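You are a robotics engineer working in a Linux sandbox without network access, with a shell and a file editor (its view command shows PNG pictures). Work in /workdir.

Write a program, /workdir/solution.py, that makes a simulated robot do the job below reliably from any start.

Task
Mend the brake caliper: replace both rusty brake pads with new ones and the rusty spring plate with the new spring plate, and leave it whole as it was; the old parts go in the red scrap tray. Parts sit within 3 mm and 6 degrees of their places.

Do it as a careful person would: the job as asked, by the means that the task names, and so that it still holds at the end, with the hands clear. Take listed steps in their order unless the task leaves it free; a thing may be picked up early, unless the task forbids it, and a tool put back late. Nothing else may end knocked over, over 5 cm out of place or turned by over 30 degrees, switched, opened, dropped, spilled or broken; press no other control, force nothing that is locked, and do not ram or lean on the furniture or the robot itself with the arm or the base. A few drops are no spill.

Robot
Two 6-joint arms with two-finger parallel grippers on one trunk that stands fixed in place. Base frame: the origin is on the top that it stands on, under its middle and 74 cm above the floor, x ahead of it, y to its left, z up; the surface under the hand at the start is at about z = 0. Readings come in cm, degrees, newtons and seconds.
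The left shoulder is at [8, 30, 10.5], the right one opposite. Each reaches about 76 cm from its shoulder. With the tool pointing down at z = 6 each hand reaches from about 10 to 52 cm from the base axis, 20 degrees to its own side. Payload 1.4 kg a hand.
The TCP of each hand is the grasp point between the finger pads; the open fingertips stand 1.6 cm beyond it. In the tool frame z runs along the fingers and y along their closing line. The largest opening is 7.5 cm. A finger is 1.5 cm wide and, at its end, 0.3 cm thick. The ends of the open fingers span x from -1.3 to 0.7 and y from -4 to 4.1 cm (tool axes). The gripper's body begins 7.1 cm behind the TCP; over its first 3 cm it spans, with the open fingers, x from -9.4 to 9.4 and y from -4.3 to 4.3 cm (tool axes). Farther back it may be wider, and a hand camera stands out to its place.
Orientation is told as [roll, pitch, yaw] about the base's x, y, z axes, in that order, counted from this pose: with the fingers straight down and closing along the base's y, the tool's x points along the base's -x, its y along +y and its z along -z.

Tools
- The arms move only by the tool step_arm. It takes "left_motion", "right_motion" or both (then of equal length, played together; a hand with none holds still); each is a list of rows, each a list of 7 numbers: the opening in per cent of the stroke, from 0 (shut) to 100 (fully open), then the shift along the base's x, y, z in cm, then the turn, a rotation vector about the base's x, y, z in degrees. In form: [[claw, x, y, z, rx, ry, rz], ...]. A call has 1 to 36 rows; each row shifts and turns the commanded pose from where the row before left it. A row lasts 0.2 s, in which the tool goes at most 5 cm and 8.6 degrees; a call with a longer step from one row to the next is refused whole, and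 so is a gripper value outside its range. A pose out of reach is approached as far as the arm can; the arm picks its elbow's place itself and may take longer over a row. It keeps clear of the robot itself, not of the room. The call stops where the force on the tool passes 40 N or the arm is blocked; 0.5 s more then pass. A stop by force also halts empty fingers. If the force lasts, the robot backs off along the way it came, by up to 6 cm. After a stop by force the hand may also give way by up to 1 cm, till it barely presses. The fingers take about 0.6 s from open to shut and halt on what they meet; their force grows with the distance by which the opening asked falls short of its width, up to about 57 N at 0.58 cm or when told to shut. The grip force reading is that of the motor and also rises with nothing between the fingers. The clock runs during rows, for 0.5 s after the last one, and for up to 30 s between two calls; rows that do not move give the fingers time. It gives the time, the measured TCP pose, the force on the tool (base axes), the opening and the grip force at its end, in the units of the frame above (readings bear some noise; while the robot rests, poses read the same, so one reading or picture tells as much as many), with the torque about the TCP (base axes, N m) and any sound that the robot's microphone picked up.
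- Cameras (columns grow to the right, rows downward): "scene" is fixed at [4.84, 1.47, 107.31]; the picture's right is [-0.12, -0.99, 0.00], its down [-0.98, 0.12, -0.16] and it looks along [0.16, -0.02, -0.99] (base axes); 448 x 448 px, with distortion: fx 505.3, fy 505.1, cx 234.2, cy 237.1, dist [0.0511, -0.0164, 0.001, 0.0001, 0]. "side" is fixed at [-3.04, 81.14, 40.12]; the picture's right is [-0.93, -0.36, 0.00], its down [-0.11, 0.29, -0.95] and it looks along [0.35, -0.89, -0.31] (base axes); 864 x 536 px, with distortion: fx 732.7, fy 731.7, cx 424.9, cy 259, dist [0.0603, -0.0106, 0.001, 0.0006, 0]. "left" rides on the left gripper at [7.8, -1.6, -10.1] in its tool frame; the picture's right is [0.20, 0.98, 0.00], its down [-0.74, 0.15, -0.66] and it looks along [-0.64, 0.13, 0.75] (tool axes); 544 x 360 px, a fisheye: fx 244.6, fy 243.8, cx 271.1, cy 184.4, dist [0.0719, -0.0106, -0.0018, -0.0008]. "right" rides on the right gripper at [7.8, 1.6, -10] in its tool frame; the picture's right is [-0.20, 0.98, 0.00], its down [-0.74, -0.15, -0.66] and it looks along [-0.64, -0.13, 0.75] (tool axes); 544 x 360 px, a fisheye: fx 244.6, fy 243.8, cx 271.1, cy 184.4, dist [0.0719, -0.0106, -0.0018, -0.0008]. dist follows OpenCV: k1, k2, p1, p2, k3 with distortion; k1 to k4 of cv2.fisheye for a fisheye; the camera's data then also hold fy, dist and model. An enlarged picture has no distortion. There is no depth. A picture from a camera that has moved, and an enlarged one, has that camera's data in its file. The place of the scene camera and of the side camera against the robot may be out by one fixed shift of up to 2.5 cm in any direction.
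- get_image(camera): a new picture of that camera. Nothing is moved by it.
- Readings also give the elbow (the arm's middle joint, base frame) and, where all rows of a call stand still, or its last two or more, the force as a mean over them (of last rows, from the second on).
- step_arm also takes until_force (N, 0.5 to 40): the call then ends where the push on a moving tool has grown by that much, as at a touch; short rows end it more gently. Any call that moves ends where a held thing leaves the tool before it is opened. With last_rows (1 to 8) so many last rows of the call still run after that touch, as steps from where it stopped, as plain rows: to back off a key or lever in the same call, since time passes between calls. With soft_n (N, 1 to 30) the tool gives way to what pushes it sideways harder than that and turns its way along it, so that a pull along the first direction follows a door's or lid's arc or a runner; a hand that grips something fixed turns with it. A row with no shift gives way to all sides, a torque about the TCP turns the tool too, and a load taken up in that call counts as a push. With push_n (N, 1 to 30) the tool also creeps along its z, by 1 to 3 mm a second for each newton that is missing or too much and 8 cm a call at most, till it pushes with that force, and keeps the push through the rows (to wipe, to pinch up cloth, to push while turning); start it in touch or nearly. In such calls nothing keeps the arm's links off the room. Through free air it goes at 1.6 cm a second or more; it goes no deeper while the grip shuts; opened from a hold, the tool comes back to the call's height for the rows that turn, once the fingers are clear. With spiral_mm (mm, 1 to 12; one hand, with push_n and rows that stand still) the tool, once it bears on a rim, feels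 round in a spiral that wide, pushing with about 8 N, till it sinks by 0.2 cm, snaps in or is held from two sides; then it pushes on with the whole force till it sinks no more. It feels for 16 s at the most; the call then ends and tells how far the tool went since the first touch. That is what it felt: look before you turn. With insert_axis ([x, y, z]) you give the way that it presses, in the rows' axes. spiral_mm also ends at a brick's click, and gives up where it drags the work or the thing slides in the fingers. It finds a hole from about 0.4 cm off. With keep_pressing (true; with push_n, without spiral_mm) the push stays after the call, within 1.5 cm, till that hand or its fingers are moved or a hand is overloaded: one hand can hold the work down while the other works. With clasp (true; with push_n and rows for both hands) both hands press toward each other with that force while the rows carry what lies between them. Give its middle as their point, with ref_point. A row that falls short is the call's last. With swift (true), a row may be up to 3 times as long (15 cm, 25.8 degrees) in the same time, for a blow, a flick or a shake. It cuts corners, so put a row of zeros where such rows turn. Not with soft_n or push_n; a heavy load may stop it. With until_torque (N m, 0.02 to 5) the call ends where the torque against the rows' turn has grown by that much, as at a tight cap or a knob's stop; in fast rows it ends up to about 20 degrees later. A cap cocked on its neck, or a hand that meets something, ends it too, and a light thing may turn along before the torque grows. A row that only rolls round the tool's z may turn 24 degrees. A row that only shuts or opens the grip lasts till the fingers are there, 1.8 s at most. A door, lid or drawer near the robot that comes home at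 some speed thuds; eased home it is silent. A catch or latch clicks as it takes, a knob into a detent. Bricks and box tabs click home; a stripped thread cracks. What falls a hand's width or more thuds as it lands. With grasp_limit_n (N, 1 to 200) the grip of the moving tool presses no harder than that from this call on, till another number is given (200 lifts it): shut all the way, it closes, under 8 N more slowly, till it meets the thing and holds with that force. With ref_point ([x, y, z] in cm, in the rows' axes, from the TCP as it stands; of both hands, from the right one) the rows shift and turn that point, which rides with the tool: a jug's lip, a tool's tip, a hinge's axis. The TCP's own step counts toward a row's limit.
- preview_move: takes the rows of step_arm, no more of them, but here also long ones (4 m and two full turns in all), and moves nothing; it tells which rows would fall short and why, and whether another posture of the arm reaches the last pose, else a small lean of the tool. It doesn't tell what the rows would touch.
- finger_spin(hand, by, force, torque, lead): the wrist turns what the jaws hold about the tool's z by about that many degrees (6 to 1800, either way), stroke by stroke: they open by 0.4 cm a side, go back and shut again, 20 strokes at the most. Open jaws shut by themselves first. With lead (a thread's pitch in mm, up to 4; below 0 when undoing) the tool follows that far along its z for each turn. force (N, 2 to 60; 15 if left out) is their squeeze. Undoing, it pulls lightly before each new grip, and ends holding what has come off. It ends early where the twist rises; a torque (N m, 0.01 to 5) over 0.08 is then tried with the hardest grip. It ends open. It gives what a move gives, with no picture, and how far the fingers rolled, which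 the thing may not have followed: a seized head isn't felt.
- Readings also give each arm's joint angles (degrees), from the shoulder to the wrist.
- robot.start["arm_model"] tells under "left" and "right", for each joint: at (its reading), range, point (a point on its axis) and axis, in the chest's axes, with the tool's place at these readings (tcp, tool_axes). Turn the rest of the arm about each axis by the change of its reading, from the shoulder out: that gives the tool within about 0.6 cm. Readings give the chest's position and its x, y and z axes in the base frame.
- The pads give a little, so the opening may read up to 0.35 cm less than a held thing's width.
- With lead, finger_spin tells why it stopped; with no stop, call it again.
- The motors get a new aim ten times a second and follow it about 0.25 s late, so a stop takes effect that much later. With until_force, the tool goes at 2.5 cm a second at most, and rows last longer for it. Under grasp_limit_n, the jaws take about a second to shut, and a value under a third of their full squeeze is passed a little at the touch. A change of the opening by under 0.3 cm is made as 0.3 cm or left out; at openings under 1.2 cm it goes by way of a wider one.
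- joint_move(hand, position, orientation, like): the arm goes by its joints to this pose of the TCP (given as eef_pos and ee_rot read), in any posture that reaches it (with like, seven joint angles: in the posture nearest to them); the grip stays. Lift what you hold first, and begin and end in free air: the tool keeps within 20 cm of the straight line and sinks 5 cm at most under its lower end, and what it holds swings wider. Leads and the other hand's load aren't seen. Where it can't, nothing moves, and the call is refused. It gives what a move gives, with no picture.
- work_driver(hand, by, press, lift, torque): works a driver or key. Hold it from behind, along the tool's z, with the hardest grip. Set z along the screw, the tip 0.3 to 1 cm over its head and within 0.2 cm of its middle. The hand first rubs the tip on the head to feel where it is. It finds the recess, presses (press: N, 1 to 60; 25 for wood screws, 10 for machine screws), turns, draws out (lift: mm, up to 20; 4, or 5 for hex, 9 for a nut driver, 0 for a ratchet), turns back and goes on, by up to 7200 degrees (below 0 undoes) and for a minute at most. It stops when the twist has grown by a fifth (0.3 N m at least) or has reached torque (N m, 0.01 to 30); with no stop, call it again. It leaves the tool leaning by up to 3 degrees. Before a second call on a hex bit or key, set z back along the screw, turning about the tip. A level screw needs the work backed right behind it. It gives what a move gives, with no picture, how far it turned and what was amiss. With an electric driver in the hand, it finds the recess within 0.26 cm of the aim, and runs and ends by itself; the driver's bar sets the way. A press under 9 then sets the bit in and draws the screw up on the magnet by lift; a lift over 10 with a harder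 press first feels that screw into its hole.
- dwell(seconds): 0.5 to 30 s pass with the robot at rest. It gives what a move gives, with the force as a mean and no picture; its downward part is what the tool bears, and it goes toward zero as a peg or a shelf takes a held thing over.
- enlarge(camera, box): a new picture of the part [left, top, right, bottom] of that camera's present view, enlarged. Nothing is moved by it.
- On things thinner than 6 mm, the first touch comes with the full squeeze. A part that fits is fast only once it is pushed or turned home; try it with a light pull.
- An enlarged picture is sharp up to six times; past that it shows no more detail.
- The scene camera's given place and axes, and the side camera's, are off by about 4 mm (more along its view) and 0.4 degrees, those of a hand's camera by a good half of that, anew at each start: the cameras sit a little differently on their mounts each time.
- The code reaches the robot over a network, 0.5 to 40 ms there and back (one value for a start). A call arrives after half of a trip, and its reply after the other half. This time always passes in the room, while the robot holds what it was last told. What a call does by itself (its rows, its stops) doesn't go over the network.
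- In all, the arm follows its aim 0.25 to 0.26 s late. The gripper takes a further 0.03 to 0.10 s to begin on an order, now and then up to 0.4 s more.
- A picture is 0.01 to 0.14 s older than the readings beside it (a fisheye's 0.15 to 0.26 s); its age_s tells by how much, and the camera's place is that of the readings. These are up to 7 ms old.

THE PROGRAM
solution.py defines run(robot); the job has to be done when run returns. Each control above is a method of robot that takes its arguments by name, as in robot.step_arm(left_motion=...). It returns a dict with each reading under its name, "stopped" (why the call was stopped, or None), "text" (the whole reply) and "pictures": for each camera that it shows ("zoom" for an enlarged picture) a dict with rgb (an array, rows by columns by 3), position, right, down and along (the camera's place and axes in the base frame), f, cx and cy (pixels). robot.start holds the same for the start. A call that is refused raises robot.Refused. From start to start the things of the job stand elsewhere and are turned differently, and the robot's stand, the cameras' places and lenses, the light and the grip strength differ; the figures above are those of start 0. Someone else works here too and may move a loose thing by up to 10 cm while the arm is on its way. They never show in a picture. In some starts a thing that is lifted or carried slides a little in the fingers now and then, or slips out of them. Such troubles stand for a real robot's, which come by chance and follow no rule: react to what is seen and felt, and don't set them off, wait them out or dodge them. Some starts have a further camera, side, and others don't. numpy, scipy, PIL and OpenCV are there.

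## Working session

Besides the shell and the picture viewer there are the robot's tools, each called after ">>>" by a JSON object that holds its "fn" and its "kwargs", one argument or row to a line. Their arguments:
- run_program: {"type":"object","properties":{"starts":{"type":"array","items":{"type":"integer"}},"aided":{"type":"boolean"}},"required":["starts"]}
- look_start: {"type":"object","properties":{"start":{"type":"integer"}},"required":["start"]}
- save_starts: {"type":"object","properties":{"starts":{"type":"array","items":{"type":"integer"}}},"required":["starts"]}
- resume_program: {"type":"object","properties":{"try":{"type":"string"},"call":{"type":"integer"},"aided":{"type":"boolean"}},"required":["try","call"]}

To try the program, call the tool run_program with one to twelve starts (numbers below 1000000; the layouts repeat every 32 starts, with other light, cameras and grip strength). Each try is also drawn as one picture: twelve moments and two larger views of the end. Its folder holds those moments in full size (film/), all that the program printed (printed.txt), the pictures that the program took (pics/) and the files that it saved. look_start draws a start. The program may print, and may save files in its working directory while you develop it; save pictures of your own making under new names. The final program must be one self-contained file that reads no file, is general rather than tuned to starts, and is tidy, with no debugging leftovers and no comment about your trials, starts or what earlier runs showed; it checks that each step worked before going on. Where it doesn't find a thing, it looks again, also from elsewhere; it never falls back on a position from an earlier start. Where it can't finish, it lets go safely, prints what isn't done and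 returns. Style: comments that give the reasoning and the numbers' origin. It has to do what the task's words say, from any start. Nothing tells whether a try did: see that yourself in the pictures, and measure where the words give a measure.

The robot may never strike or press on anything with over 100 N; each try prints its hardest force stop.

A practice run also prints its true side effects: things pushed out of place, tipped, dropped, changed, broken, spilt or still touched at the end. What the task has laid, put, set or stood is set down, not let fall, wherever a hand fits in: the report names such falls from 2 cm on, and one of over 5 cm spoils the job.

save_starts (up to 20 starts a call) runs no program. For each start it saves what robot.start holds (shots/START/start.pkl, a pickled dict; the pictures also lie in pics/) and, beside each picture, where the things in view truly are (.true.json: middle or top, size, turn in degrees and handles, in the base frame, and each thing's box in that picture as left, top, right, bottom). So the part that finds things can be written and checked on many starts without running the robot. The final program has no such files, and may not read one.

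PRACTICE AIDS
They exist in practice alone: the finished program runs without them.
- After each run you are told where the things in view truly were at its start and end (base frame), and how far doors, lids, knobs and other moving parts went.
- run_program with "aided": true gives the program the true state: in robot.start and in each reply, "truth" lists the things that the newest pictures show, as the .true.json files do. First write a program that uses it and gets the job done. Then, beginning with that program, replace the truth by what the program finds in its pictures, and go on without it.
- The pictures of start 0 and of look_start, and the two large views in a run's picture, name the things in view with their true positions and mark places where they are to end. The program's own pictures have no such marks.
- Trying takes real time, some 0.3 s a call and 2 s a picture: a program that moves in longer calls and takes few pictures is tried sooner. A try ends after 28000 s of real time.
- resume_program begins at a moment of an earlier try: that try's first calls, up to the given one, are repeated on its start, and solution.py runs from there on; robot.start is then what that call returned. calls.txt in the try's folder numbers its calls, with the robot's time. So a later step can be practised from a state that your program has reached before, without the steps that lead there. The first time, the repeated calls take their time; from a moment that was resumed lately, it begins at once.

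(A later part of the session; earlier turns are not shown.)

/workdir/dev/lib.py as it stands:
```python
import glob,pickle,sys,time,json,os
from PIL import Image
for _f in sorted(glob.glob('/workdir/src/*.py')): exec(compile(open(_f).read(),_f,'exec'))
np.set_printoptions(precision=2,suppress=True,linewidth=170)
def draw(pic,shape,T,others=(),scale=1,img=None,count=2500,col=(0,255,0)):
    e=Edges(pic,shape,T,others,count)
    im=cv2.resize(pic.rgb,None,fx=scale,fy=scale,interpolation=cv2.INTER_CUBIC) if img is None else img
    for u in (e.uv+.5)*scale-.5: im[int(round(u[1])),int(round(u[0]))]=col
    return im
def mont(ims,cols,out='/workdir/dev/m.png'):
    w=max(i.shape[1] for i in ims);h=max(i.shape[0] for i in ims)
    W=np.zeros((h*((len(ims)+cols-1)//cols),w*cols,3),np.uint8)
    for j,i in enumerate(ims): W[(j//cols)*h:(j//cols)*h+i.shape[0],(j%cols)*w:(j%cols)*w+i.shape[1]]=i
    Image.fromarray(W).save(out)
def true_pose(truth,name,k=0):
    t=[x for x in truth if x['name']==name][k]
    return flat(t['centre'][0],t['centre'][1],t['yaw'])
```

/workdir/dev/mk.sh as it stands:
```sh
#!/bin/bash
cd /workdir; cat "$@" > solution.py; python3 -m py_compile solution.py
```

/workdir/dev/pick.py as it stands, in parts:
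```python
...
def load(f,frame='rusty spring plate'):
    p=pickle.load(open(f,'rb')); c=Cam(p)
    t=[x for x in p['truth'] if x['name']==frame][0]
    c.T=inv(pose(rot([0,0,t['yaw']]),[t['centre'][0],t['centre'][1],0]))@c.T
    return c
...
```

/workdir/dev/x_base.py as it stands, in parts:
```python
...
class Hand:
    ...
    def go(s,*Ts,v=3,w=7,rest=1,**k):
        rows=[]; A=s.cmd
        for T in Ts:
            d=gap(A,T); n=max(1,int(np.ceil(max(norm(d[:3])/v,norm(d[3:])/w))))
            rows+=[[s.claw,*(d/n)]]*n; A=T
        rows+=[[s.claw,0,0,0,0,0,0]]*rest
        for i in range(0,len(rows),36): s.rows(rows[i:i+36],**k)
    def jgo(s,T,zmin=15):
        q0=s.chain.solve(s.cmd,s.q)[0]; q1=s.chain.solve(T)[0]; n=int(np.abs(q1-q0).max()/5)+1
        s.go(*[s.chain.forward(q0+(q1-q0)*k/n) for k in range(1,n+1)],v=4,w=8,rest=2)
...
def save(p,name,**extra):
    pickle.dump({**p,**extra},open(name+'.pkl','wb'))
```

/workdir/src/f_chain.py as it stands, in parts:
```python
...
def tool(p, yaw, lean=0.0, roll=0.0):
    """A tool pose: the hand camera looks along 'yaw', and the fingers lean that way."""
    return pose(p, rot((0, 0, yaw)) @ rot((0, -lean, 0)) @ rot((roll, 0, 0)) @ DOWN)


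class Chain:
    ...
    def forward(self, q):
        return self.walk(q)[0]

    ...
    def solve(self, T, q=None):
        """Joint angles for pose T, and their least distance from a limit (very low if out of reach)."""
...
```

View /workdir/start0/pics/000_scene.png

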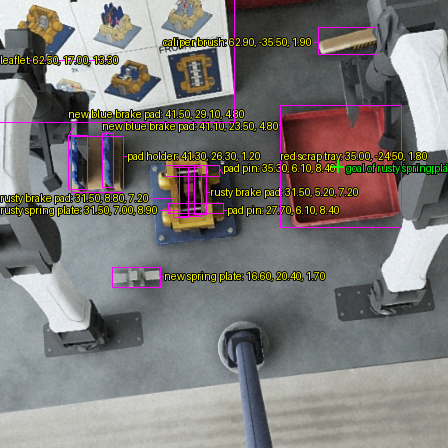

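View /workdir/start0/pics/000_side.png

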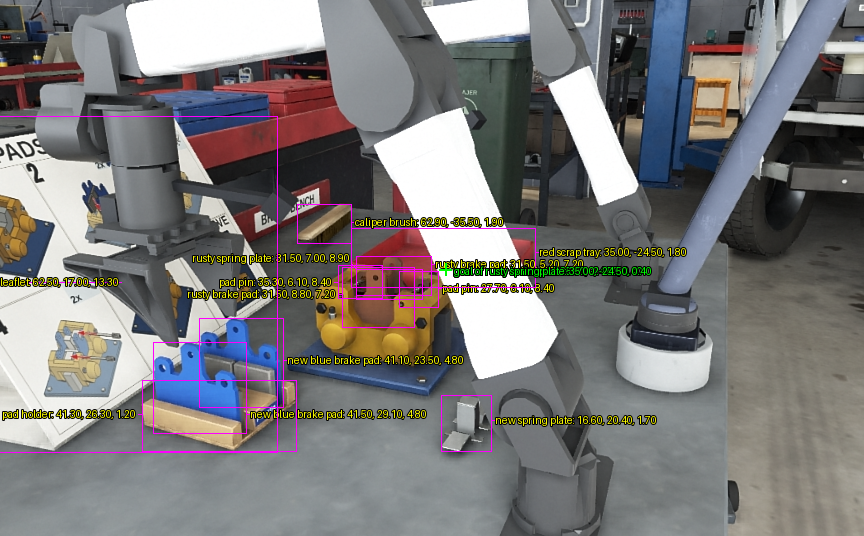

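```bash
cd /workdir && for f in dev/fit1.py dev/fit3.py dev/fit4.py; do echo "=== $f"; cat $f; done; cat solution.py | tail -60; ls runs runs/007_start5; python3 -c "
import pickle;print({k:round(float(v),2) for k,v in pickle.load(open('dev/fit2.pkl','rb')).items()})"
```

```text
=== dev/fit1.py
exec(open('/workdir/dev/fit0.py').read().split("\nif __name__")[0])
def fingers_mask(g):
    f=[(VAGUE,np.array([(x,y+g/2,z) for z,x0,x1,y0,y1 in[(1.9,-.6,1.0,-.2,.5),(-4.3,-2.4,2.4,-.1,3.0),(-7.5,-2.8,2.8,0,3.3)] for x in(x0,x1) for y in(y0,y1)]))]
    return Shape(mirrored(f,1)+block(VAGUE,(-3,3.3),(-7,7),(-12,-6.2)))
def views():
    for f in sorted(glob.glob('runs/007_*/[vz]??.pkl')):
        d=pickle.load(open(f,'rb')); yield f,d
if __name__=='__main__':
    S={'cal':Shape(assembly(P0)),'hold':Shape(rack(P0)),'spr':Shape(spring(P0,STEEL))}; N={'cal':'rusty spring plate','hold':'pad holder','spr':'new spring plate'}
    out={}; ims=[]
    for f,d in views():
        pic=Picture(d); W=true_pose(d['truth'],N[d['what']]); T0=inv(pic.T)@W; oth=[(fingers_mask(d['gap']),inv(pic.T)@d['tool'])]; s=S[d['what']]
        if '/v' in f:
            T=shift_search(pic,s,T0,30,1.5,oth); T,q=refine(pic,s,T,[4,3,2,1.3,1],oth,prior=(2,2,2,4,4,4))
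        else:
            T=out[f.replace('/z','/v')]['T']; T,q=refine(pic,s,T,[3,2,1.3,1],oth,prior=(2,2,2,4,4,4))
        out[f]=dict(T=T,q=q)
        true_tool=W@inv(T)@inv(pic.T)@d['tool']
        if '/z' in f: print(f[9:],d['side'][0],d['what'],'%.2f %.2f'%(out[f.replace('/z','/v')]['q'],q),gap(d['tool'],true_tool),np.round(d['q']).astype(int)) if 'start5' in f else None
    pickle.dump(out,open('dev/fit1.pkl','wb'))
    print(sorted((round(v['q'],2),k[9:]) for k,v in out.items())[:25])
=== dev/fit3.py
exec(open('/workdir/dev/lib.py').read())
from scipy.optimize import least_squares
pp,TT=pickle.load(open('dev/fit2.pkl','rb'))
def torque(ch,q):
    T,P,A=ch.walk(q); g=np.array([0,0,-1.])
    ms=[(2,(P[1]+P[2])/2,1.0),(3,(P[2]+P[3])/2,0.9),(4,P[3],0.4),(5,P[4],0.35),(6,T[:3,3]-11*T[:3,2],0.8)]
    return np.array([sum(A[j]@np.cross(c-P[j],g)*m for k,c,m in ms if k>j) for j in range(6)])/10
for run in (5,14,20):
    st=pickle.load(open(f'runs/007_start{run}/start.pkl','rb'))
    for side in('left','right'):
        ch=Chain(st,side); D=[]
        for f in sorted(TT):
            if f'start{run}/' not in f: continue
            d=pickle.load(open(f,'rb'))
            if d['side']!=side or d['what']!='cal': continue
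            pic=Picture(d); W=true_pose(d['truth'],'rusty spring plate')@move(z=.08)
            q=ch.solve(d['tool'],d['q'])[0]
            _,P,A=ch.walk(q); J=np.vstack([np.cross(A,d['tool'][:3,3]-P).T,A.T])
            D.append((q,W@inv(TT[f])@inv(pic.T)@d['tool'],torque(ch,q),np.sign(ch.solve(d['cmd'],q)[0]-q),q-d['q']))
        if not D: continue
        def res(x,mode):
            r=[]
            for q,T,tau,sg,_ in D:
                dq=x[:6]+(x[12:18]*tau if mode>=2 else 0)+(x[18:24]*sg if mode>=3 else 0)
                F=ch.forward(q+dq)@twist(x[6:12])
                if mode>=1: F=twist(x[24:30])@F
                r.append(gap(F,T)*[10,10,10,5,5,5])
            return np.r_[np.ravel(r),x[:6]/3*.3,x[6:9]/.15*.3,x[9:12]/.2*.3,x[12:18]/.5*.3,x[18:24]/.3*.3,x[24:27]/1*.3,x[27:]/1*.3]
        print(run,side,len(D),'q-q_read',np.abs([d[4] for d in D]).max(0))
        for mode in range(4):
            o=least_squares(res,np.zeros(30),args=(mode,)); r=o.fun[:6*len(D)].reshape(-1,6)/[10,10,10,5,5,5]
            print('  ',mode,'rms',np.sqrt((r**2).mean(0)),'dq',o.x[:6],'cam',o.x[6:12], *(['base',o.x[24:]] if mode==1 else ['k',o.x[12:18]] if mode==2 else ['bl',o.x[18:24]] if mode==3 else []))
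=== dev/fit4.py
exec(open('/workdir/dev/fit2.py').read().split("\nif __name__")[0])
F0=dict(za=1.6,xa0=-.45,xa1=.7,ya0=0,ya1=.2,zb=0.3,yb1=.45,zc=-3.7,xc0=-4.95,xc1=1.15,yc0=.22,yc1=2.2,zd=-5.5,yd1=2.2)
def fing(p,g):
    s=type('G',(),p)
    def sec(z,y1):
        t=(z-s.za)/(s.zc-s.za); return [(x,y+g/2,z) for x in(s.xa0+t*(s.xc0-s.xa0),s.xa1+t*(s.xc1-s.xa1)) for y in(s.ya0+t*(s.yc0-s.ya0),y1)]
    f=[(FINGER,np.array(sec(s.za,s.ya1)+sec(s.zb,s.yb1))),(FINGER,np.array(sec(s.zb,s.yb1)+sec(s.zc,s.yc1))),(VAGUE,np.array(sec(s.zc,s.yc1+.3)+sec(-6,s.yc1+.3)))]
    return mirrored(f,1)+block(VAGUE,(-9,1.9),(-7,7),(-12,-5.0))
data=[];B={}
for f in sorted(glob.glob('runs/007_*/fz*.pkl')):
    d=pickle.load(open(f,'rb')); pic=Picture(d); B[f]=(lambda g:lambda p:fing(p,g))(d['gap'])
    T=inv(pic.T)@d['tool']; T,q=refine(pic,Shape(B[f](F0)),T,[8,5,3],prior=(.3,.3,.3,.02,.02,.02))
    data.append(dict(pic=pic,T=T,what=f,oth=[],prior=(.3,.3,.3,.05,.05,.05),T0=inv(pic.T)@d['tool']))
pp=joint_fit(F0,B,data,[.15,.12,.1,.1,.08,.08,.06,.06,.05,.04,.04,.03,.03],{'za','xa1','ya0'},sig=.3)
for v in data: print(v['what'][9:],gap(np.eye(4),inv(v['T0'])@v['T']),round(v['q'].mean(),2))
mont([draw(v['pic'],Shape(B[v['what']](pp)),v['T'],count=600) for v in [data[i] for i in (0,1,2,11,13,18)]],3)

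    def margin(self, q):
        return np.minimum(q - self.low, self.high - q).min()

    def solve(self, T, q=None):
        """Joint angles for pose T, and their least distance from a limit (very low if out of reach)."""
        if q is None:
            q = self.home.copy()
            to, was = T[:3, 3] - 24 * T[:3, 2] - self.base, self.rest[:3, 3] - self.base
            q[0] += np.degrees(np.arctan2(to[1], to[0]) - np.arctan2(was[1], was[0])) * self.axes[0, 2]
        q = np.array(q, float)
        for _ in range(30):
            F, points, axes = self.walk(q)
            d = gap(F, T)
            miss = np.r_[d[:3], 20 * np.radians(d[3:])]  # a radian counts as the hand's length
            if norm(miss) < 0.005:
                return q, self.margin(q)
            J = np.vstack([np.cross(axes, F[:3, 3] - points).T, 20 * axes.T])
            step = np.degrees(np.linalg.solve(J.T @ J + 0.3 * np.eye(6), J.T @ miss))
            q += step * min(1, 30 / np.abs(step).max())
        return q, -90.0


import pickle, time
from PIL import Image
np.set_printoptions(precision=2,suppress=True,linewidth=170)
class Hand:
    def __init__(s,robot,h):
        s.robot=robot; s.h=h; s.r=robot.start; s.T=read_pose(s.r,h); s.cmd=s.T.copy(); s.claw=100
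        s.chain=Chain(robot.start,h); s.q=s.chain.home.copy()
    def rows(s,rows,**k):
        s.r=s.robot.step_arm(**{s.h+'_motion':[[float(x) for x in r] for r in rows]},**k); s.T=read_pose(s.r,s.h); s.q=np.array(s.r[s.h+'_joint angles'])[JOINTS]
        for r in rows: s.cmd=nudge(s.cmd,np.array(r[1:]))
        if s.r['stopped']: print('STOP',s.r['stopped'])
        for l in s.r['text'].split('\n'):
            if 'reach' in l or 'sound' in l: print(l)
    def go(s,*Ts,v=3,w=7,rest=1,**k):
        rows=[]; A=s.cmd
        for T in Ts:
            d=gap(A,T); n=max(1,int(np.ceil(max(norm(d[:3])/v,norm(d[3:])/w))))
            rows+=[[s.claw,*(d/n)]]*n; A=T
        rows+=[[s.claw,0,0,0,0,0,0]]*rest
        for i in range(0,len(rows),36): s.rows(rows[i:i+36],**k)
    def jgo(s,T,zmin=15):
        q0=s.chain.solve(s.cmd,s.q)[0]; q1=s.chain.solve(T)[0]; n=int(np.abs(q1-q0).max()/5)+1
        s.go(*[s.chain.forward(q0+(q1-q0)*k/n) for k in range(1,n+1)],v=4,w=8,rest=2)
    def show(s,t=''):
        print(t,'t',s.r['clock'],'p',s.T[:3,3],'e',gap(s.cmd,s.T),'F',s.r[s.h+'_ft_force'],'gap',s.r[s.h+'_finger_gap'])
def save(p,name,**extra):
    pickle.dump({**p,**extra},open(name+'.pkl','wb'))
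def run(robot):
    L=Hand(robot,'left'); ch=L.chain
    T0=tool([31,24,19],0,22); L.jgo(T0); q0=ch.solve(T0)[0]
    def state(): return ch.solve(L.T,L.q)[0]
    def cmd(q,rest=1): L.go(ch.forward(q),rest=rest)
    print(q0,state()-q0)
    for i in range(3):
        L.go(L.cmd,rest=3); print('wait',state()-q0)
    for amp in [0.3,0.6,0.9,1.2,1.5,1.8,2.4,3,3,2.7,2.4,2.1,1.8,1.5,1.2,0.9,0.6,0.3,0,-.5,-1,-1,-1]:
        q=q0+amp*np.array([1,1,-1,1,1,2])*0.7; cmd(q); print(amp,L.r['clock'],'pos',state()-q0,'err',state()-q,L.r['left_ft_force'])
runs:
003_start0
004_start5
005_start5
006_start15
006_start24
006_start28
006_start29
006_start30
006_start5
007_start14
007_start20
007_start5
008_start29
009_start5

runs/007_start5:
calls.txt
film
film.png
fleft0.pkl
fleft100.pkl
fleft25.pkl
fleft60.pkl
fright0.pkl
fright100.pkl
fright25.pkl
fright60.pkl
fzleft0.pkl
fzleft100.pkl
fzleft25.pkl
fzleft60.pkl
fzright0.pkl
fzright100.pkl
fzright25.pkl
fzright60.pkl
pics
printed.txt
solution.py
start.pkl
v00.pkl
v01.pkl
v02.pkl
v03.pkl
v04.pkl
v05.pkl
v06.pkl
v07.pkl
v08.pkl
v09.pkl
v10.pkl
v11.pkl
v12.pkl
v13.pkl
v14.pkl
v15.pkl
v16.pkl
v17.pkl
v18.pkl
v19.pkl
v20.pkl
v21.pkl
v22.pkl
v23.pkl
v24.pkl
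v25.pkl
v26.pkl
v27.pkl
v28.pkl
v29.pkl
v30.pkl
v31.pkl
v32.pkl
v33.pkl
v34.pkl
v35.pkl
v36.pkl
z00.pkl
z01.pkl
z02.pkl
z03.pkl
z04.pkl
z05.pkl
z06.pkl
z07.pkl
z08.pkl
z09.pkl
z10.pkl
z11.pkl
z12.pkl
z13.pkl
z14.pkl
z15.pkl
z16.pkl
z17.pkl
z18.pkl
z19.pkl
z20.pkl
z21.pkl
z22.pkl
z23.pkl
z24.pkl
z25.pkl
z26.pkl
z27.pkl
z28.pkl
z29.pkl
z30.pkl
z31.pkl
z32.pkl
z33.pkl
z34.pkl
z35.pkl
z36.pklTraceback (most recent call last):
  File "<string>", line 2, in <module>
    import pickle;print({k:round(float(v),2) for k,v in pickle.load(open('dev/fit2.pkl','rb')).items()})
                                                        ^^^^^^^^^^^^^^^^^^^^^^^^^^^^^^^^^^^^^^^^^^^^
AttributeError: 'tuple' object has no attribute 'items'
```

```bash
cd /workdir && python3 -c "
exec(open('dev/lib.py').read())
ims=[pickle.load(open(f'runs/007_start5/{n}.pkl','rb'))['rgb'] for n in ['v00','v03','v06','v09','v12','v13']]
mont(ims,3)
"; cat shots/0/pics/000_scene.true.json | head -c 1500
```

```text
{"time_s": 0.0, "things": [{"name": "new blue brake pad", "centre": [41.1, 23.5, 4.8], "size": [1.5, 10.0, 8.8], "yaw": -94.0, "tilt": 0, "foot_top_z": [0.4, 9.2], "box": [102, 133, 113, 187]}, {"name": "new blue brake pad", "centre": [41.5, 29.1, 4.8], "size": [1.5, 10.0, 8.8], "yaw": 86.0, "tilt": 0, "foot_top_z": [0.4, 9.2], "box": [68, 135, 87, 189]}, {"name": "new spring plate", "centre": [16.6, 20.4, 1.7], "size": [3.9, 9.8, 3.4], "yaw": 178.0, "tilt": 0, "foot_top_z": [0.0, 3.4], "box": [112, 267, 160, 287]}, {"name": "pad pin", "centre": [27.7, 6.1, 8.4], "size": [1.3, 1.3, 10.7], "yaw": -90.0, "tilt": 90, "foot_top_z": [7.8, 9.1], "box": [168, 203, 223, 213]}, {"name": "pad pin", "centre": [35.3, 6.1, 8.4], "size": [1.3, 1.3, 10.7], "yaw": -90.0, "tilt": 90, "foot_top_z": [7.8, 9.1], "box":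 [165, 165, 219, 176]}, {"name": "rusty brake pad", "centre": [31.5, 5.2, 7.2], "size": [1.5, 10.0, 8.8], "yaw": -90.0, "tilt": 0, "foot_top_z": [2.8, 11.6], "box": [194, 165, 206, 214]}, {"name": "rusty brake pad", "centre": [31.5, 8.8, 7.2], "size": [1.5, 10.0, 8.8], "yaw": 90.0, "tilt": 0, "foot_top_z": [2.8, 11.6], "box": [173, 167, 188, 217]}, {"name": "rusty spring plate", "centre": [31.5, 7.0, 8.9], "size": [3.9, 9.8, 3.4], "yaw": -90.0, "tilt": 0, "foot_top_z": [7.2, 10.6], "box": [179, 167, 201, 216]}, {"name": "red scrap tray inside", "top": [35.0, -24.5, 0.4], "size": [20.4, 22.4], "yaw": -90.0}, {"name": "pad holder", "centre": [41.3, 26.3, 1.2], "size": [10.0, 11.2, 2.
```

View /workdir/dev/m.png

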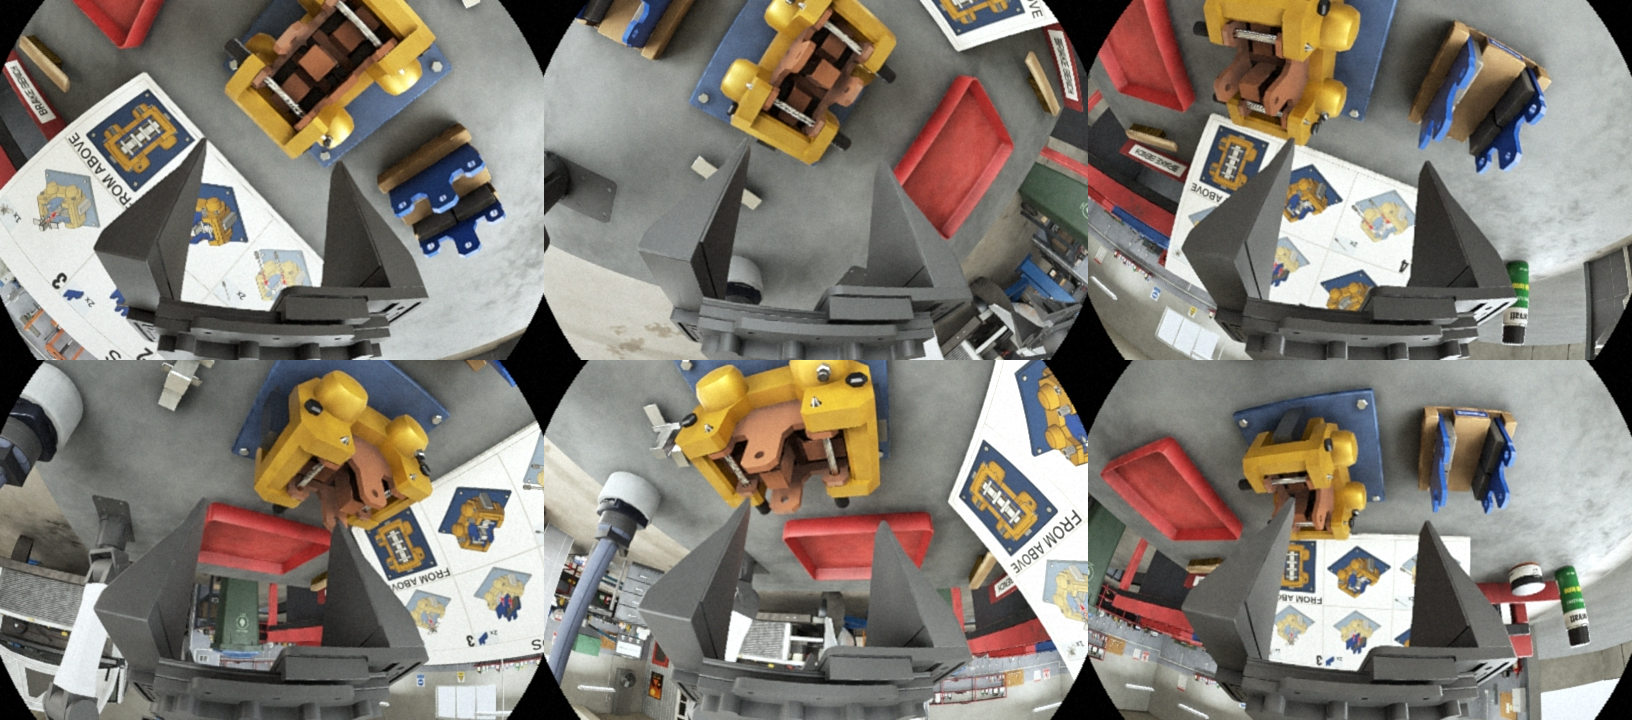

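```bash
cd /workdir && python3 -c "
import pickle;print({k:round(float(v),2) for k,v in pickle.load(open('dev/fit2.pkl','rb'))[0].items()})"; cat dev/fit2.py; cat runs/009_start5/printed.txt | head -40
```

```text
{'bx': 8.51, 'by': 8.81, 'bz': 0.9, 'bb': 0.2, 'wi': 2.64, 'wo': 4.01, 'wy0': 5.22, 'wz1': 3.88, 'wy1': 7.21, 'wz2': 8.31, 'wy2': 6.2, 'wt': 9.33, 'wy3': 3.29, 'wz3': 8.92, 'wy4': 2.89, 'wz4': 6.22, 'wy5': 1.8, 'wz5': 4.73, 'bri': 5.06, 'brz': 6.69, 'brt': 8.93, 'brc': 0.31, 'bro': 7.21, 'brz2': 8.32, 'bry2': 6.6, 'ab': 6.38, 'abx': 1.08, 'ky': 3.9, 'kz': 4.02, 'kr': 1.99, 'kx1': 5.46, 'kx2': 6.12, 'kr2': 1.61, 'dx': 1.01, 'dy': 8.0, 'dz': 6.51, 'hy': 6.31, 'hz': 6.51, 'hr': 0.68, 'hx': 4.44, 'pw': 5.0, 'pt': 0.52, 'pz1': 5.13, 'pe1': 2.8, 'pe2': 4.81, 'pez': 6.52, 'pec': 0.4, 'tw': 1.21, 'tz': 8.73, 'tc': 0.5, 'tz2': 5.92, 'tw2': 1.8, 'pz2': 5.25, 'pbc': 0.08, 'lt': 0.99, 'ly': 4.7, 'lz0': 0.06, 'lz': 4.31, 'lb': 0.14, 'padx': 2.58, 'padz': 2.79, 'pr': 0.23, 'ph': 0.63, 'phl': 2.16, 'pl': 8.5, 'ptip': 0.43, 'pinx': 4.0, 'pinz': 8.4, 'piny': 3.8, 'sx': 0.89, 'sy': 0.79, 'sz': 3.4, 'cx': 1.95, 'cy0': 0.76, 'cy1': 1.59, 'st': 0.14, 'swy': 2.05, 'swz': 0.89, 'swe': 4.88, 'swz2': 0.87, 'swx': 0.9, 'sprz': 7.1, 'ox': 5.03, 'oy': 5.62, 'oz': 2.23, 'oi': 3.69, 'om': 1.96, 'ob': -0.0, 'hpx': 3.56}
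exec(open('/workdir/dev/fit1.py').read().split("\nif __name__")[0])
def joint_fit(p,builders,data,widths,fixed,sig=0.15):
    """data: list of dict(pic,T,what,oth)"""
    keys=[k for k in p if k not in fixed]; pp=dict(p)
    for w in widths:
        S={n:Shape(b(pp)) for n,b in builders.items()}
        dV={n:np.stack([(np.vstack([x for _,x in b({**pp,k:pp[k]+1e-3})])-S[n].corners)/1e-3 for k in keys],-1) for n,b in builders.items()}
        H=np.eye(len(keys))/sig**2; g=np.array([p[k]-pp[k] for k in keys])/sig**2; back=[]; qs=[]
        for v in data:
            pic,T=v['pic'],v['T']; ww=max(0.8,w*pic.f[0]/norm(T[:3,3]))
            T,q=refine(pic,S[v['what']],T,[ww],v['oth'],prior=v.get('prior',(1,1,1,3,3,3))); v['q']=q
            e=Edges(pic,S[v['what']],T,v['oth'],2500); off,wt=e.candidates(pic,2.5*ww,0.8)
            J=e.rates(pic,T,[T@twist(d) for d in np.eye(6)*0.01])/0.01
            en,sh=e.source; dP=dV[v['what']][en[:,0]]*(1-sh[:,None,None])+dV[v['what']][en[:,1]]*sh[:,None,None]
            K=np.einsum('ni,nik->nk',J[:,:3],dP)
            d,b,q=match(off,wt,np.zeros(len(J)),ww); b=b/(ww*ww*10)
            A=J.T@(J*b[:,None])+np.diag(1/np.square(v.get('prior',(1,1,1,3,3,3)))); B=J.T@(K*b[:,None]); Ai=np.linalg.inv(A); gj=J.T@(b*d)
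            H+=K.T@(K*b[:,None])-B.T@Ai@B; g+=K.T@(b*d)-B.T@Ai@gj; back.append((T,Ai,B,gj)); qs.append(q.mean())
        x=np.linalg.solve(H,g)
        for v,(T,Ai,B,gj) in zip(data,back): v['T']=T@twist(Ai@(gj-B@x))
        for k,dx in zip(keys,x): pp[k]+=dx
        print(w,np.mean(qs),np.abs(x).max(),flush=True)
    sd=np.sqrt(np.diag(np.linalg.inv(H)))
    print(' '.join(f'{k}={pp[k]:.3f}'+('?' if s>0.03 else '') for k,s in zip(keys,sd)))
    return pp
if __name__=='__main__':
    fit=pickle.load(open('dev/fit1.pkl','rb')); data=[]
    for f,d in views():
        if '/z' in f:
            pic=Picture(d); data.append(dict(pic=pic,T=fit[f]['T'],what=d['what'],oth=[(fingers_mask(d['gap']),inv(pic.T)@d['tool'])],f=f))
    B={'cal':assembly,'hold':rack,'spr':lambda p:spring(p,STEEL)}
    pp=joint_fit(P0,B,data,[.12,.12,.1,.1,.08,.08,.06,.06,.05,.04,.04,.03,.03],{'piny','pinz','pw','sz','pl'})
    pickle.dump((pp,{v['f']:v['T'] for v in data}),open('dev/fit2.pkl','wb'))
    S={n:Shape(b(pp)) for n,b in B.items()}
    mont([draw(v['pic'],S[v['what']],v['T'],v['oth'],scale=1.5,count=4000) for v in [data[i] for i in (2,7,15,20)]],2)
[ 14.69 -11.83 100.37  70.12  95.45  13.66] [-0.17  0.03  0.15  0.44 -0.43 -0.38]
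wait [-0.18  0.05  0.16  0.42 -0.43 -0.39]
wait [-0.17  0.03  0.17  0.42 -0.43 -0.38]
wait [-0.17  0.02  0.2   0.4  -0.43 -0.38]
0.3 7.5 pos [-0.07  0.1   0.09  0.44 -0.39 -0.28] err [-0.28 -0.11  0.3   0.23 -0.6  -0.7 ] [0.0, 0.6, -1.2]
0.6 8.5 pos [ 0.19  0.14 -0.    0.45 -0.1   0.42] err [-0.23 -0.28  0.42  0.03 -0.52 -0.42] [-2.7, 1.9, -4.3]
0.9 9.4 pos [ 0.34  0.15 -0.09  0.45 -0.02  0.55] err [-0.29 -0.48  0.54 -0.18 -0.65 -0.71] [-4.4, 2.2, -4.7]
1.2 10.4 pos [ 0.96  0.71 -0.47  0.46  0.69  1.43] err [ 0.12 -0.13  0.37 -0.38 -0.15 -0.25] [-4.7, 2.1, -5.1]
1.5 11.3 pos [ 0.96  0.73 -0.49  0.46  0.69  1.42] err [-0.09 -0.32  0.56 -0.59 -0.36 -0.68] [-3.0, 3.0, -3.8]
1.8 12.2 pos [ 1.32  1.38 -1.19  0.91  0.97  2.17] err [ 0.06  0.12  0.07 -0.35 -0.29 -0.35] [-4.1, 2.3, -5.1]
2.4 13.2 pos [ 1.8   1.47 -1.31  0.99  1.5   3.  ] err [ 0.12 -0.21  0.37 -0.69 -0.18 -0.36] [-3.1, 2.3, -4.1]
3 14.1 pos [ 2.11  1.79 -1.44  1.21  1.75  3.71] err [ 0.01 -0.31  0.66 -0.89 -0.35 -0.49] [-3.5, 2.4, -4.1]
3 15.1 pos [ 2.11  1.79 -1.44  1.21  1.75  3.71] err [ 0.01 -0.31  0.66 -0.89 -0.35 -0.49] [-3.1, 2.0, -3.9]
2.7 16.0 pos [ 2.    1.81 -1.6   1.43  1.71  3.72] err [ 0.11 -0.08  0.29 -0.46 -0.18 -0.06] [-2.5, 2.0, -3.9]
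2.4 16.9 pos [ 1.52  1.72 -1.51  1.4   1.56  3.53] err [-0.16  0.04  0.17 -0.28 -0.12  0.17] [3.9, -2.0, 3.1]
2.1 17.9 pos [ 1.5   1.69 -1.49  1.4   1.55  3.52] err [ 0.03  0.22 -0.02 -0.07  0.08  0.58] [2.9, -2.4, 3.9]
1.8 18.8 pos [ 1.27  1.54 -1.34  1.4   1.56  3.02] err [ 0.01  0.28 -0.08  0.14  0.3   0.5 ] [2.9, -2.5, 3.1]
1.5 19.8 pos [ 1.26  1.43 -1.33  1.37  1.52  2.82] err [ 0.21  0.38 -0.28  0.32  0.47  0.72] [1.8, -1.9, 0.4]
1.2 20.7 pos [ 0.87  0.58 -0.51  1.17  1.12  2.14] err [ 0.03 -0.26  0.33  0.33  0.28  0.46] [2.1, -2.2, 3.0]
0.9 21.7 pos [ 0.82  0.62 -0.56  1.2   1.16  2.01] err [ 0.19 -0.01  0.07  0.57  0.53  0.75] [-0.3, -1.3, 0.2]
0.6 22.6 pos [ 0.39  0.51 -0.56  1.1   0.81  1.21] err [-0.03  0.09 -0.14  0.68  0.39  0.37] [3.9, -2.0, 3.4]
0.3 23.5 pos [ 0.39  0.51 -0.56  1.1   0.81  1.21] err [ 0.18  0.3  -0.35  0.89  0.6   0.79] [3.9, -2.9, 3.4]
0 24.5 pos [ 0.2   0.32 -0.25  0.68  0.52  0.54] err [ 0.2   0.32 -0.25  0.68  0.52  0.54] [3.3, -2.3, 3.3]
-0.5 25.4 pos [-0.34 -0.06  0.07  0.33  0.1  -0.28] err [ 0.01  0.29 -0.28  0.68  0.45  0.42] [3.4, -3.2, 3.0]
-1 26.4 pos [-0.66 -0.51  0.51  0.04 -0.28 -0.89] err [ 0.04  0.19 -0.19  0.74  0.42  0.51] [3.5, -1.9, 4.5]
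-1 27.3 pos [-0.65 -0.6   0.6  -0.06 -0.25 -0.88] err [ 0.05  0.1  -0.1   0.64  0.45  0.52] [3.2, -3.3, 3.1]
-1 28.2 pos [-0.66 -0.54  0.56  0.02 -0.27 -0.88] err [ 0.04  0.16 -0.14  0.72  0.43  0.52] [3.1, -1.7, 3.2]
```

```bash
cd /workdir && python3 dev/fit3.py; python3 - <<'E'
exec(open('/workdir/dev/lib.py').read())
st=pickle.load(open('shots/0/start.pkl','rb'))
print(st['arm_model']['left'])
for k in range(32):
    th=json.load(open(f'shots/{k}/pics/000_scene.true.json'))['things']
    for f in glob.glob(f'shots/{k}/pics/*.true.json'):
        for t in json.load(open(f))['things']:
            if t['name'] not in [x['name'] for x in th]: th.append(t)
    g=lambda n:next(([*t['centre'][:2],t['yaw']] for t in th if t['name']==n),None)
    print(k,g('rusty spring plate'),'h',g('pad holder'),'s',g('new spring plate'),'l',g('leaflet'),'t',g('red scrap tray'))
E
```

```text
5 left 14 q-q_read [0.06 0.1  0.13 0.12 0.09 0.13]
   0 rms [0.07 0.06 0.14 0.27 0.13 0.24] dq [-0.66  0.14  0.05  0.42 -1.52 -3.57] cam [-0.17 -0.19  0.19 -0.04  0.14  0.04]
   1 rms [0.03 0.04 0.03 0.1  0.08 0.19] dq [-0.69  0.35  0.11  0.51 -2.29 -3.2 ] cam [-0.11 -0.1   0.01 -0.1   0.12  0.03] base [ 0.39  0.25 -0.6   0.58 -0.85 -0.1 ]
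   2 rms [0.02 0.04 0.03 0.08 0.07 0.17] dq [-0.7   0.33 -0.92  0.45 -2.24 -3.19] cam [-0.08 -0.1   0.07 -0.12  0.22  0.03] k [0.   0.03 0.2  0.34 0.43 1.13]
   3 rms [0.02 0.04 0.02 0.06 0.04 0.08] dq [-0.69  0.4  -1.11  0.51 -2.2  -3.13] cam [-0.06 -0.1   0.12 -0.11  0.24  0.03] bl [ 0.03  0.02  0.01 -0.03 -0.05 -0.19]
5 right 14 q-q_read [0.09 0.16 0.32 0.16 0.09 0.09]
   0 rms [0.08 0.08 0.1  0.12 0.2  0.21] dq [-0.2   1.13 -0.5   1.47  0.74 -1.36] cam [-0.16  0.06 -0.17 -0.14 -0.1  -0.01]
   1 rms [0.06 0.05 0.04 0.07 0.16 0.2 ] dq [-0.26 -0.2   0.16  1.39 -0.05 -0.95] cam [-0.17 -0.   -0.37 -0.07 -0.06 -0.  ] base [ 0.46 -0.19 -0.79 -1.08 -0.22  0.19]
   2 rms [0.06 0.05 0.03 0.08 0.11 0.2 ] dq [-0.2   0.11 -1.21  1.45  0.03 -0.83] cam [-0.13 -0.02 -0.27 -0.07  0.01 -0.  ] k [0.   0.01 0.22 0.34 0.38 0.73]
   3 rms [0.06 0.05 0.03 0.06 0.06 0.13] dq [-0.18  0.32 -0.82  1.25  0.15 -0.91] cam [-0.11 -0.01 -0.16 -0.09  0.   -0.  ] bl [-0.   -0.04 -0.03  0.01 -0.12 -0.17]
14 left 14 q-q_read [0.08 0.1  0.18 0.1  0.07 0.11]
   0 rms [0.04 0.05 0.05 0.1  0.08 0.21] dq [-0.32 -0.22  0.58  0.05 -0.26  0.49] cam [-0.19 -0.28 -0.54  0.13 -0.08  0.04]
   1 rms [0.03 0.05 0.03 0.1  0.09 0.2 ] dq [-0.15 -0.01 -0.41  0.72 -0.49  0.74] cam [-0.18 -0.24 -0.49  0.11 -0.05  0.03] base [ 0.07  0.25 -0.43  0.29 -0.14  0.  ]
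   2 rms [0.03 0.05 0.03 0.09 0.07 0.18] dq [-0.18  0.13 -0.6   0.28 -0.52  0.73] cam [-0.09 -0.24 -0.33  0.09  0.11  0.03] k [-0.    0.03  0.1   0.45  0.84  0.68]
   3 rms [0.04 0.04 0.02 0.08 0.04 0.12] dq [-0.2   0.14 -0.46  0.73 -0.48  0.76] cam [-0.11 -0.25 -0.39  0.12  0.09  0.03] bl [ 0.02 -0.04 -0.03 -0.06 -0.01 -0.17]
14 right 14 q-q_read [0.05 0.11 0.23 0.18 0.09 0.11]
   0 rms [0.19 0.19 0.24 0.62 0.45 0.41] dq [ 2.39 -0.93  2.27 -3.81  2.58  0.88] cam [ 0.    0.22 -0.82  0.03  0.19 -0.03]
   1 rms [0.05 0.04 0.05 0.09 0.08 0.18] dq [ 0.79  0.15  0.38 -3.17  1.02 -0.3 ] cam [ 0.1   0.16 -0.56 -0.11  0.21 -0.02] base [-0.76 -0.01 -0.45 -0.76 -1.04 -0.32]
   2 rms [0.05 0.04 0.04 0.09 0.07 0.15] dq [ 0.81  0.31  2.11 -3.63  0.99 -0.26] cam [ 0.14  0.16 -0.47 -0.1   0.28 -0.02] k [-0.    0.   -0.27  0.54  0.38  0.95]
   3 rms [0.04 0.03 0.03 0.05 0.06 0.07] dq [ 0.75  0.13  2.54 -3.36  1.07 -0.33] cam [ 0.11  0.15 -0.48 -0.09  0.2  -0.02] bl [-0.09 -0.   -0.02 -0.07 -0.   -0.16]
20 right 14 q-q_read [0.16 0.09 0.17 0.15 0.14 0.15]
   0 rms [0.13 0.15 0.14 0.36 0.35 0.32] dq [ 1.54 -1.04  2.2  -2.72  2.09  1.56] cam [-0.22  0.37 -0.7   0.08 -0.28 -0.04]
   1 rms [0.05 0.04 0.02 0.14 0.11 0.21] dq [ 0.73 -0.04  0.34 -1.71  1.31  0.99] cam [-0.12  0.27 -0.32  0.07 -0.27 -0.03] base [-0.36 -0.07 -0.46 -0.54 -0.53 -0.12]
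   2 rms [0.04 0.04 0.02 0.12 0.09 0.21] dq [ 0.7  -0.08  0.05 -1.9   1.31  0.98] cam [-0.07  0.27 -0.22  0.05 -0.19 -0.03] k [-0.    0.04  0.09  0.29  0.49  0.85]
   3 rms [0.02 0.03 0.02 0.07 0.06 0.11] dq [ 0.63  0.02  0.5  -1.87  1.4   0.92] cam [-0.08  0.31 -0.15 -0.01 -0.23 -0.04] bl [-0.09 -0.01 -0.02 -0.06 -0.11 -0.2 ]
{'at': [0.23, 24.66, 0.0, 74.58, 80.3, 89.49, 0.66], 'range': [[-148.0, 173.0], [-88.0, 118.0], [0.0, 0.0], [2.0, 175.0], [-88.0, 88.0], [2.0, 178.0], [-118.0, 118.0]], 'point': [[6.0, 30.0, -4.09], [8.0, 29.99, 0.0], [8.0, 29.99, 0.0], [19.01, 29.94, 24.0], [44.16, 29.84, 25.99], [48.17, 29.83, 18.62], [44.25, 29.81, 15.06]], 'axis': [[0.0, 0.0, -1.0], [0.0041, 1.0, 0.0], [0.0, 0.0, 0.0], [0.0041, 1.0, 0.0], [0.0041, 1.0, 0.0], [1.0, -0.0041, 0.0081], [-0.0081, 0.0089, 0.9999]], 'slides': [False, False, False, False, False, False, False], 'tcp': [39.95, 29.66, 1.92], 'tool_axes': [[-0.9999, -0.0075, -0.008], [-0.0074, 0.9999, -0.009], [0.0081, -0.0089, -0.9999]]}
0 [31.5, 7.0, -90.0] h [41.3, 26.3, -94.0] s [16.6, 20.4, 178.0] l [62.5, 17.0, -86.0] t [35.0, -24.5, -90.0]
1 [31.5, 7.0, -90.0] h [28.9, 33.6, -59.0] s [26.6, 52.0, -5.0] l [55.2, 16.3, -77.0] t [35.0, -24.5, -90.0]
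2 [31.5, 7.0, -90.0] h [24.4, 24.1, -74.0] s [38.6, 42.9, 122.0] l [54.3, 11.8, -92.0] t [35.0, -24.5, -90.0]
3 [38.5, -22.3, -45.0] h [19.6, -19.7, -84.0] s [17.9, 0.6, 151.0] l [59.7, -0.8, -48.0] t [63.3, -42.1, -45.0]
4 [31.5, -22.3, -45.0] h [10.1, -14.4, -23.0] s [35.1, -8.1, -115.0] l [52.6, -3.2, -44.0] t [56.2, -42.1, -45.0]
5 [31.5, 7.0, -90.0] h [31.0, 25.5, -92.0] s [15.8, 7.2, -12.0] l [59.7, 9.5, -93.0] t [35.0, -24.5, -90.0]
6 [31.5, 7.0, -90.0] h [35.9, 30.0, -78.0] s [47.0, 18.8, -174.0] l [62.4, 12.4, -89.0] t [35.0, -24.5, -90.0]
7 [31.5, 7.0, -90.0] h [30.5, 23.5, -97.0] s [27.6, 36.6, 65.0] l [56.3, 16.2, -95.0] t [35.0, -24.5, -90.0]
8 [38.5, -22.3, -45.0] h [18.3, -6.1, -58.0] s [11.0, 10.8, 75.0] l [52.5, 4.2, -46.0] t [63.3, -42.1, -45.0]
9 [38.5, -22.3, -45.0] h [19.8, -15.6, -35.0] s [15.4, 0.5, 142.0] l [50.2, -4.6, -47.0] t [63.3, -42.1, -45.0]
10 [31.5, 7.0, -90.0] h [27.2, 22.4, -87.0] s [42.1, 47.3, 105.0] l [58.4, 15.1, -89.0] t [35.0, -24.5, -90.0]
11 [31.5, 7.0, -90.0] h [30.7, 24.5, -84.0] s [33.6, 44.8, -59.0] l [57.6, 21.1, -93.0] t [35.0, -24.5, -90.0]
12 [38.5, -22.3, -45.0] h [27.9, -7.6, -56.0] s [22.3, 5.1, -110.0] l [51.9, 1.5, -43.0] t [63.3, -42.1, -45.0]
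13 [38.5, -22.3, -45.0] h [19.5, -14.1, -43.0] s [34.5, -6.3, -51.0] l [56.6, -0.1, -43.0] t [63.3, -42.1, -45.0]
14 [31.5, 7.0, -90.0] h [41.7, 24.2, -89.0] s [39.3, 37.1, -71.0] l [61.5, 2.5, -87.0] t [35.0, -24.5, -90.0]
15 [31.5, 7.0, -90.0] h [33.2, 30.0, -84.0] s [16.3, 19.7, 169.0] l [59.9, 3.1, -86.0] t [35.0, -24.5, -90.0]
16 [31.5, -22.3, -45.0] h [14.5, -7.0, -61.0] s [12.0, 19.0, 114.0] l [58.1, -5.0, -47.0] t [56.2, -42.1, -45.0]
17 [38.5, -22.3, -45.0] h [16.6, -13.8, -77.0] s [14.8, 5.1, -68.0] l [52.9, 0.5, -32.0] t [63.3, -42.1, -45.0]
18 [31.5, 7.0, -90.0] h [40.0, 30.6, -121.0] s [40.9, 46.3, 55.0] l [62.2, 8.1, -90.0] t [35.0, -24.5, -90.0]
19 [31.5, 7.0, -90.0] h [36.7, 30.1, -101.0] s [23.4, 37.5, 13.0] l [61.8, 1.3, -93.0] t [35.0, -24.5, -90.0]
20 [31.5, -8.1, -45.0] h [12.1, -6.9, -7.0] s [42.9, 3.1, -113.0] l [57.0, 10.9, -43.0] t [56.2, -27.9, -45.0]
21 [31.5, 7.0, -90.0] h [24.8, 25.1, -92.0] s [40.2, 27.0, -47.0] l [59.5, -0.2, -90.0] t [35.0, -24.5, -90.0]
22 [31.5, 7.0, -90.0] h [35.0, 24.9, -71.0] s [21.4, 34.3, -180.0] l [57.7, 16.2, -103.0] t [35.0, -24.5, -90.0]
23 [31.5, 7.0, -90.0] h [26.6, 25.0, -73.0] s [32.4, 38.5, 62.0] l [58.4, 19.1, -104.0] t [35.0, -24.5, -90.0]
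24 [31.5, 7.0, -90.0] h [34.1, 29.2, -85.0] s [47.3, 37.9, 96.0] l [60.3, 9.2, -85.0] t [35.0, -24.5, -90.0]
25 [38.5, -22.3, -45.0] h [14.2, -11.1, -64.0] s [8.7, 11.7, 4.0] l [51.5, -0.7, -34.0] t [63.3, -42.1, -45.0]
26 [31.5, 7.0, -90.0] h [38.3, 24.1, -112.0] s [35.3, 40.1, -106.0] l [59.2, 5.7, -90.0] t [35.0, -24.5, -90.0]
27 [31.5, 7.0, -90.0] h [32.4, 26.6, -110.0] s [48.5, 40.4, -116.0] l [61.0, 8.0, -88.0] t [35.0, -24.5, -90.0]
28 [31.5, 7.0, -90.0] h [23.8, 31.8, -97.0] s [29.6, 46.3, 1.0] l [55.0, 20.2, -93.0] t [35.0, -24.5, -90.0]
29 [31.5, 7.0, -90.0] h [40.1, 22.5, -108.0] s [47.7, 43.4, 46.0] l [60.6, 9.5, -91.0] t [35.0, -24.5, -90.0]
30 [31.5, 7.0, -90.0] h [40.4, 25.6, -92.0] s [16.5, 21.5, -143.0] l [60.3, 9.3, -86.0] t [35.0, -24.5, -90.0]
31 [31.5, 7.0, -90.0] h [35.0, 23.2, -89.0] s [17.8, 9.8, -8.0] l [56.4, 17.1, -96.0] t [35.0, -24.5, -90.0]
```

```bash
cd /workdir && cat > dev/x_steps.py <<'E'
def run(robot):
    L=Hand(robot,'left'); ch=L.chain; rng=np.random.default_rng(0); D=[]
    def state(): return ch.solve(L.T,L.q)[0]
    for T0 in (tool([28,26,19],-10,22),tool([30,10,19],-70,22)):
        L.jgo(T0); q0=ch.solve(T0)[0]
        for i in range(70):
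            q=state(); step=rng.uniform(0,1.8,6)*np.array([1,1,1,1.3,1,1])*np.where(np.abs(q-q0)>2.5,np.sign(q0-q),rng.choice([-1,1],6))
            before=ch.solve(L.cmd,q)[0]-q
            L.go(ch.forward(q+step),rest=i%2); a=state()-q
            b=a
            if i%5==0: L.go(L.cmd,rest=2); b=state()-q
            D.append((step,a,b,before,np.full(6,i%2)))
    np.save('steps.npy',np.array(D))
E
dev/mk.sh src/a_geom.py src/f_chain.py dev/x_base.py dev/x_steps.py
```

```text
(no output)
```

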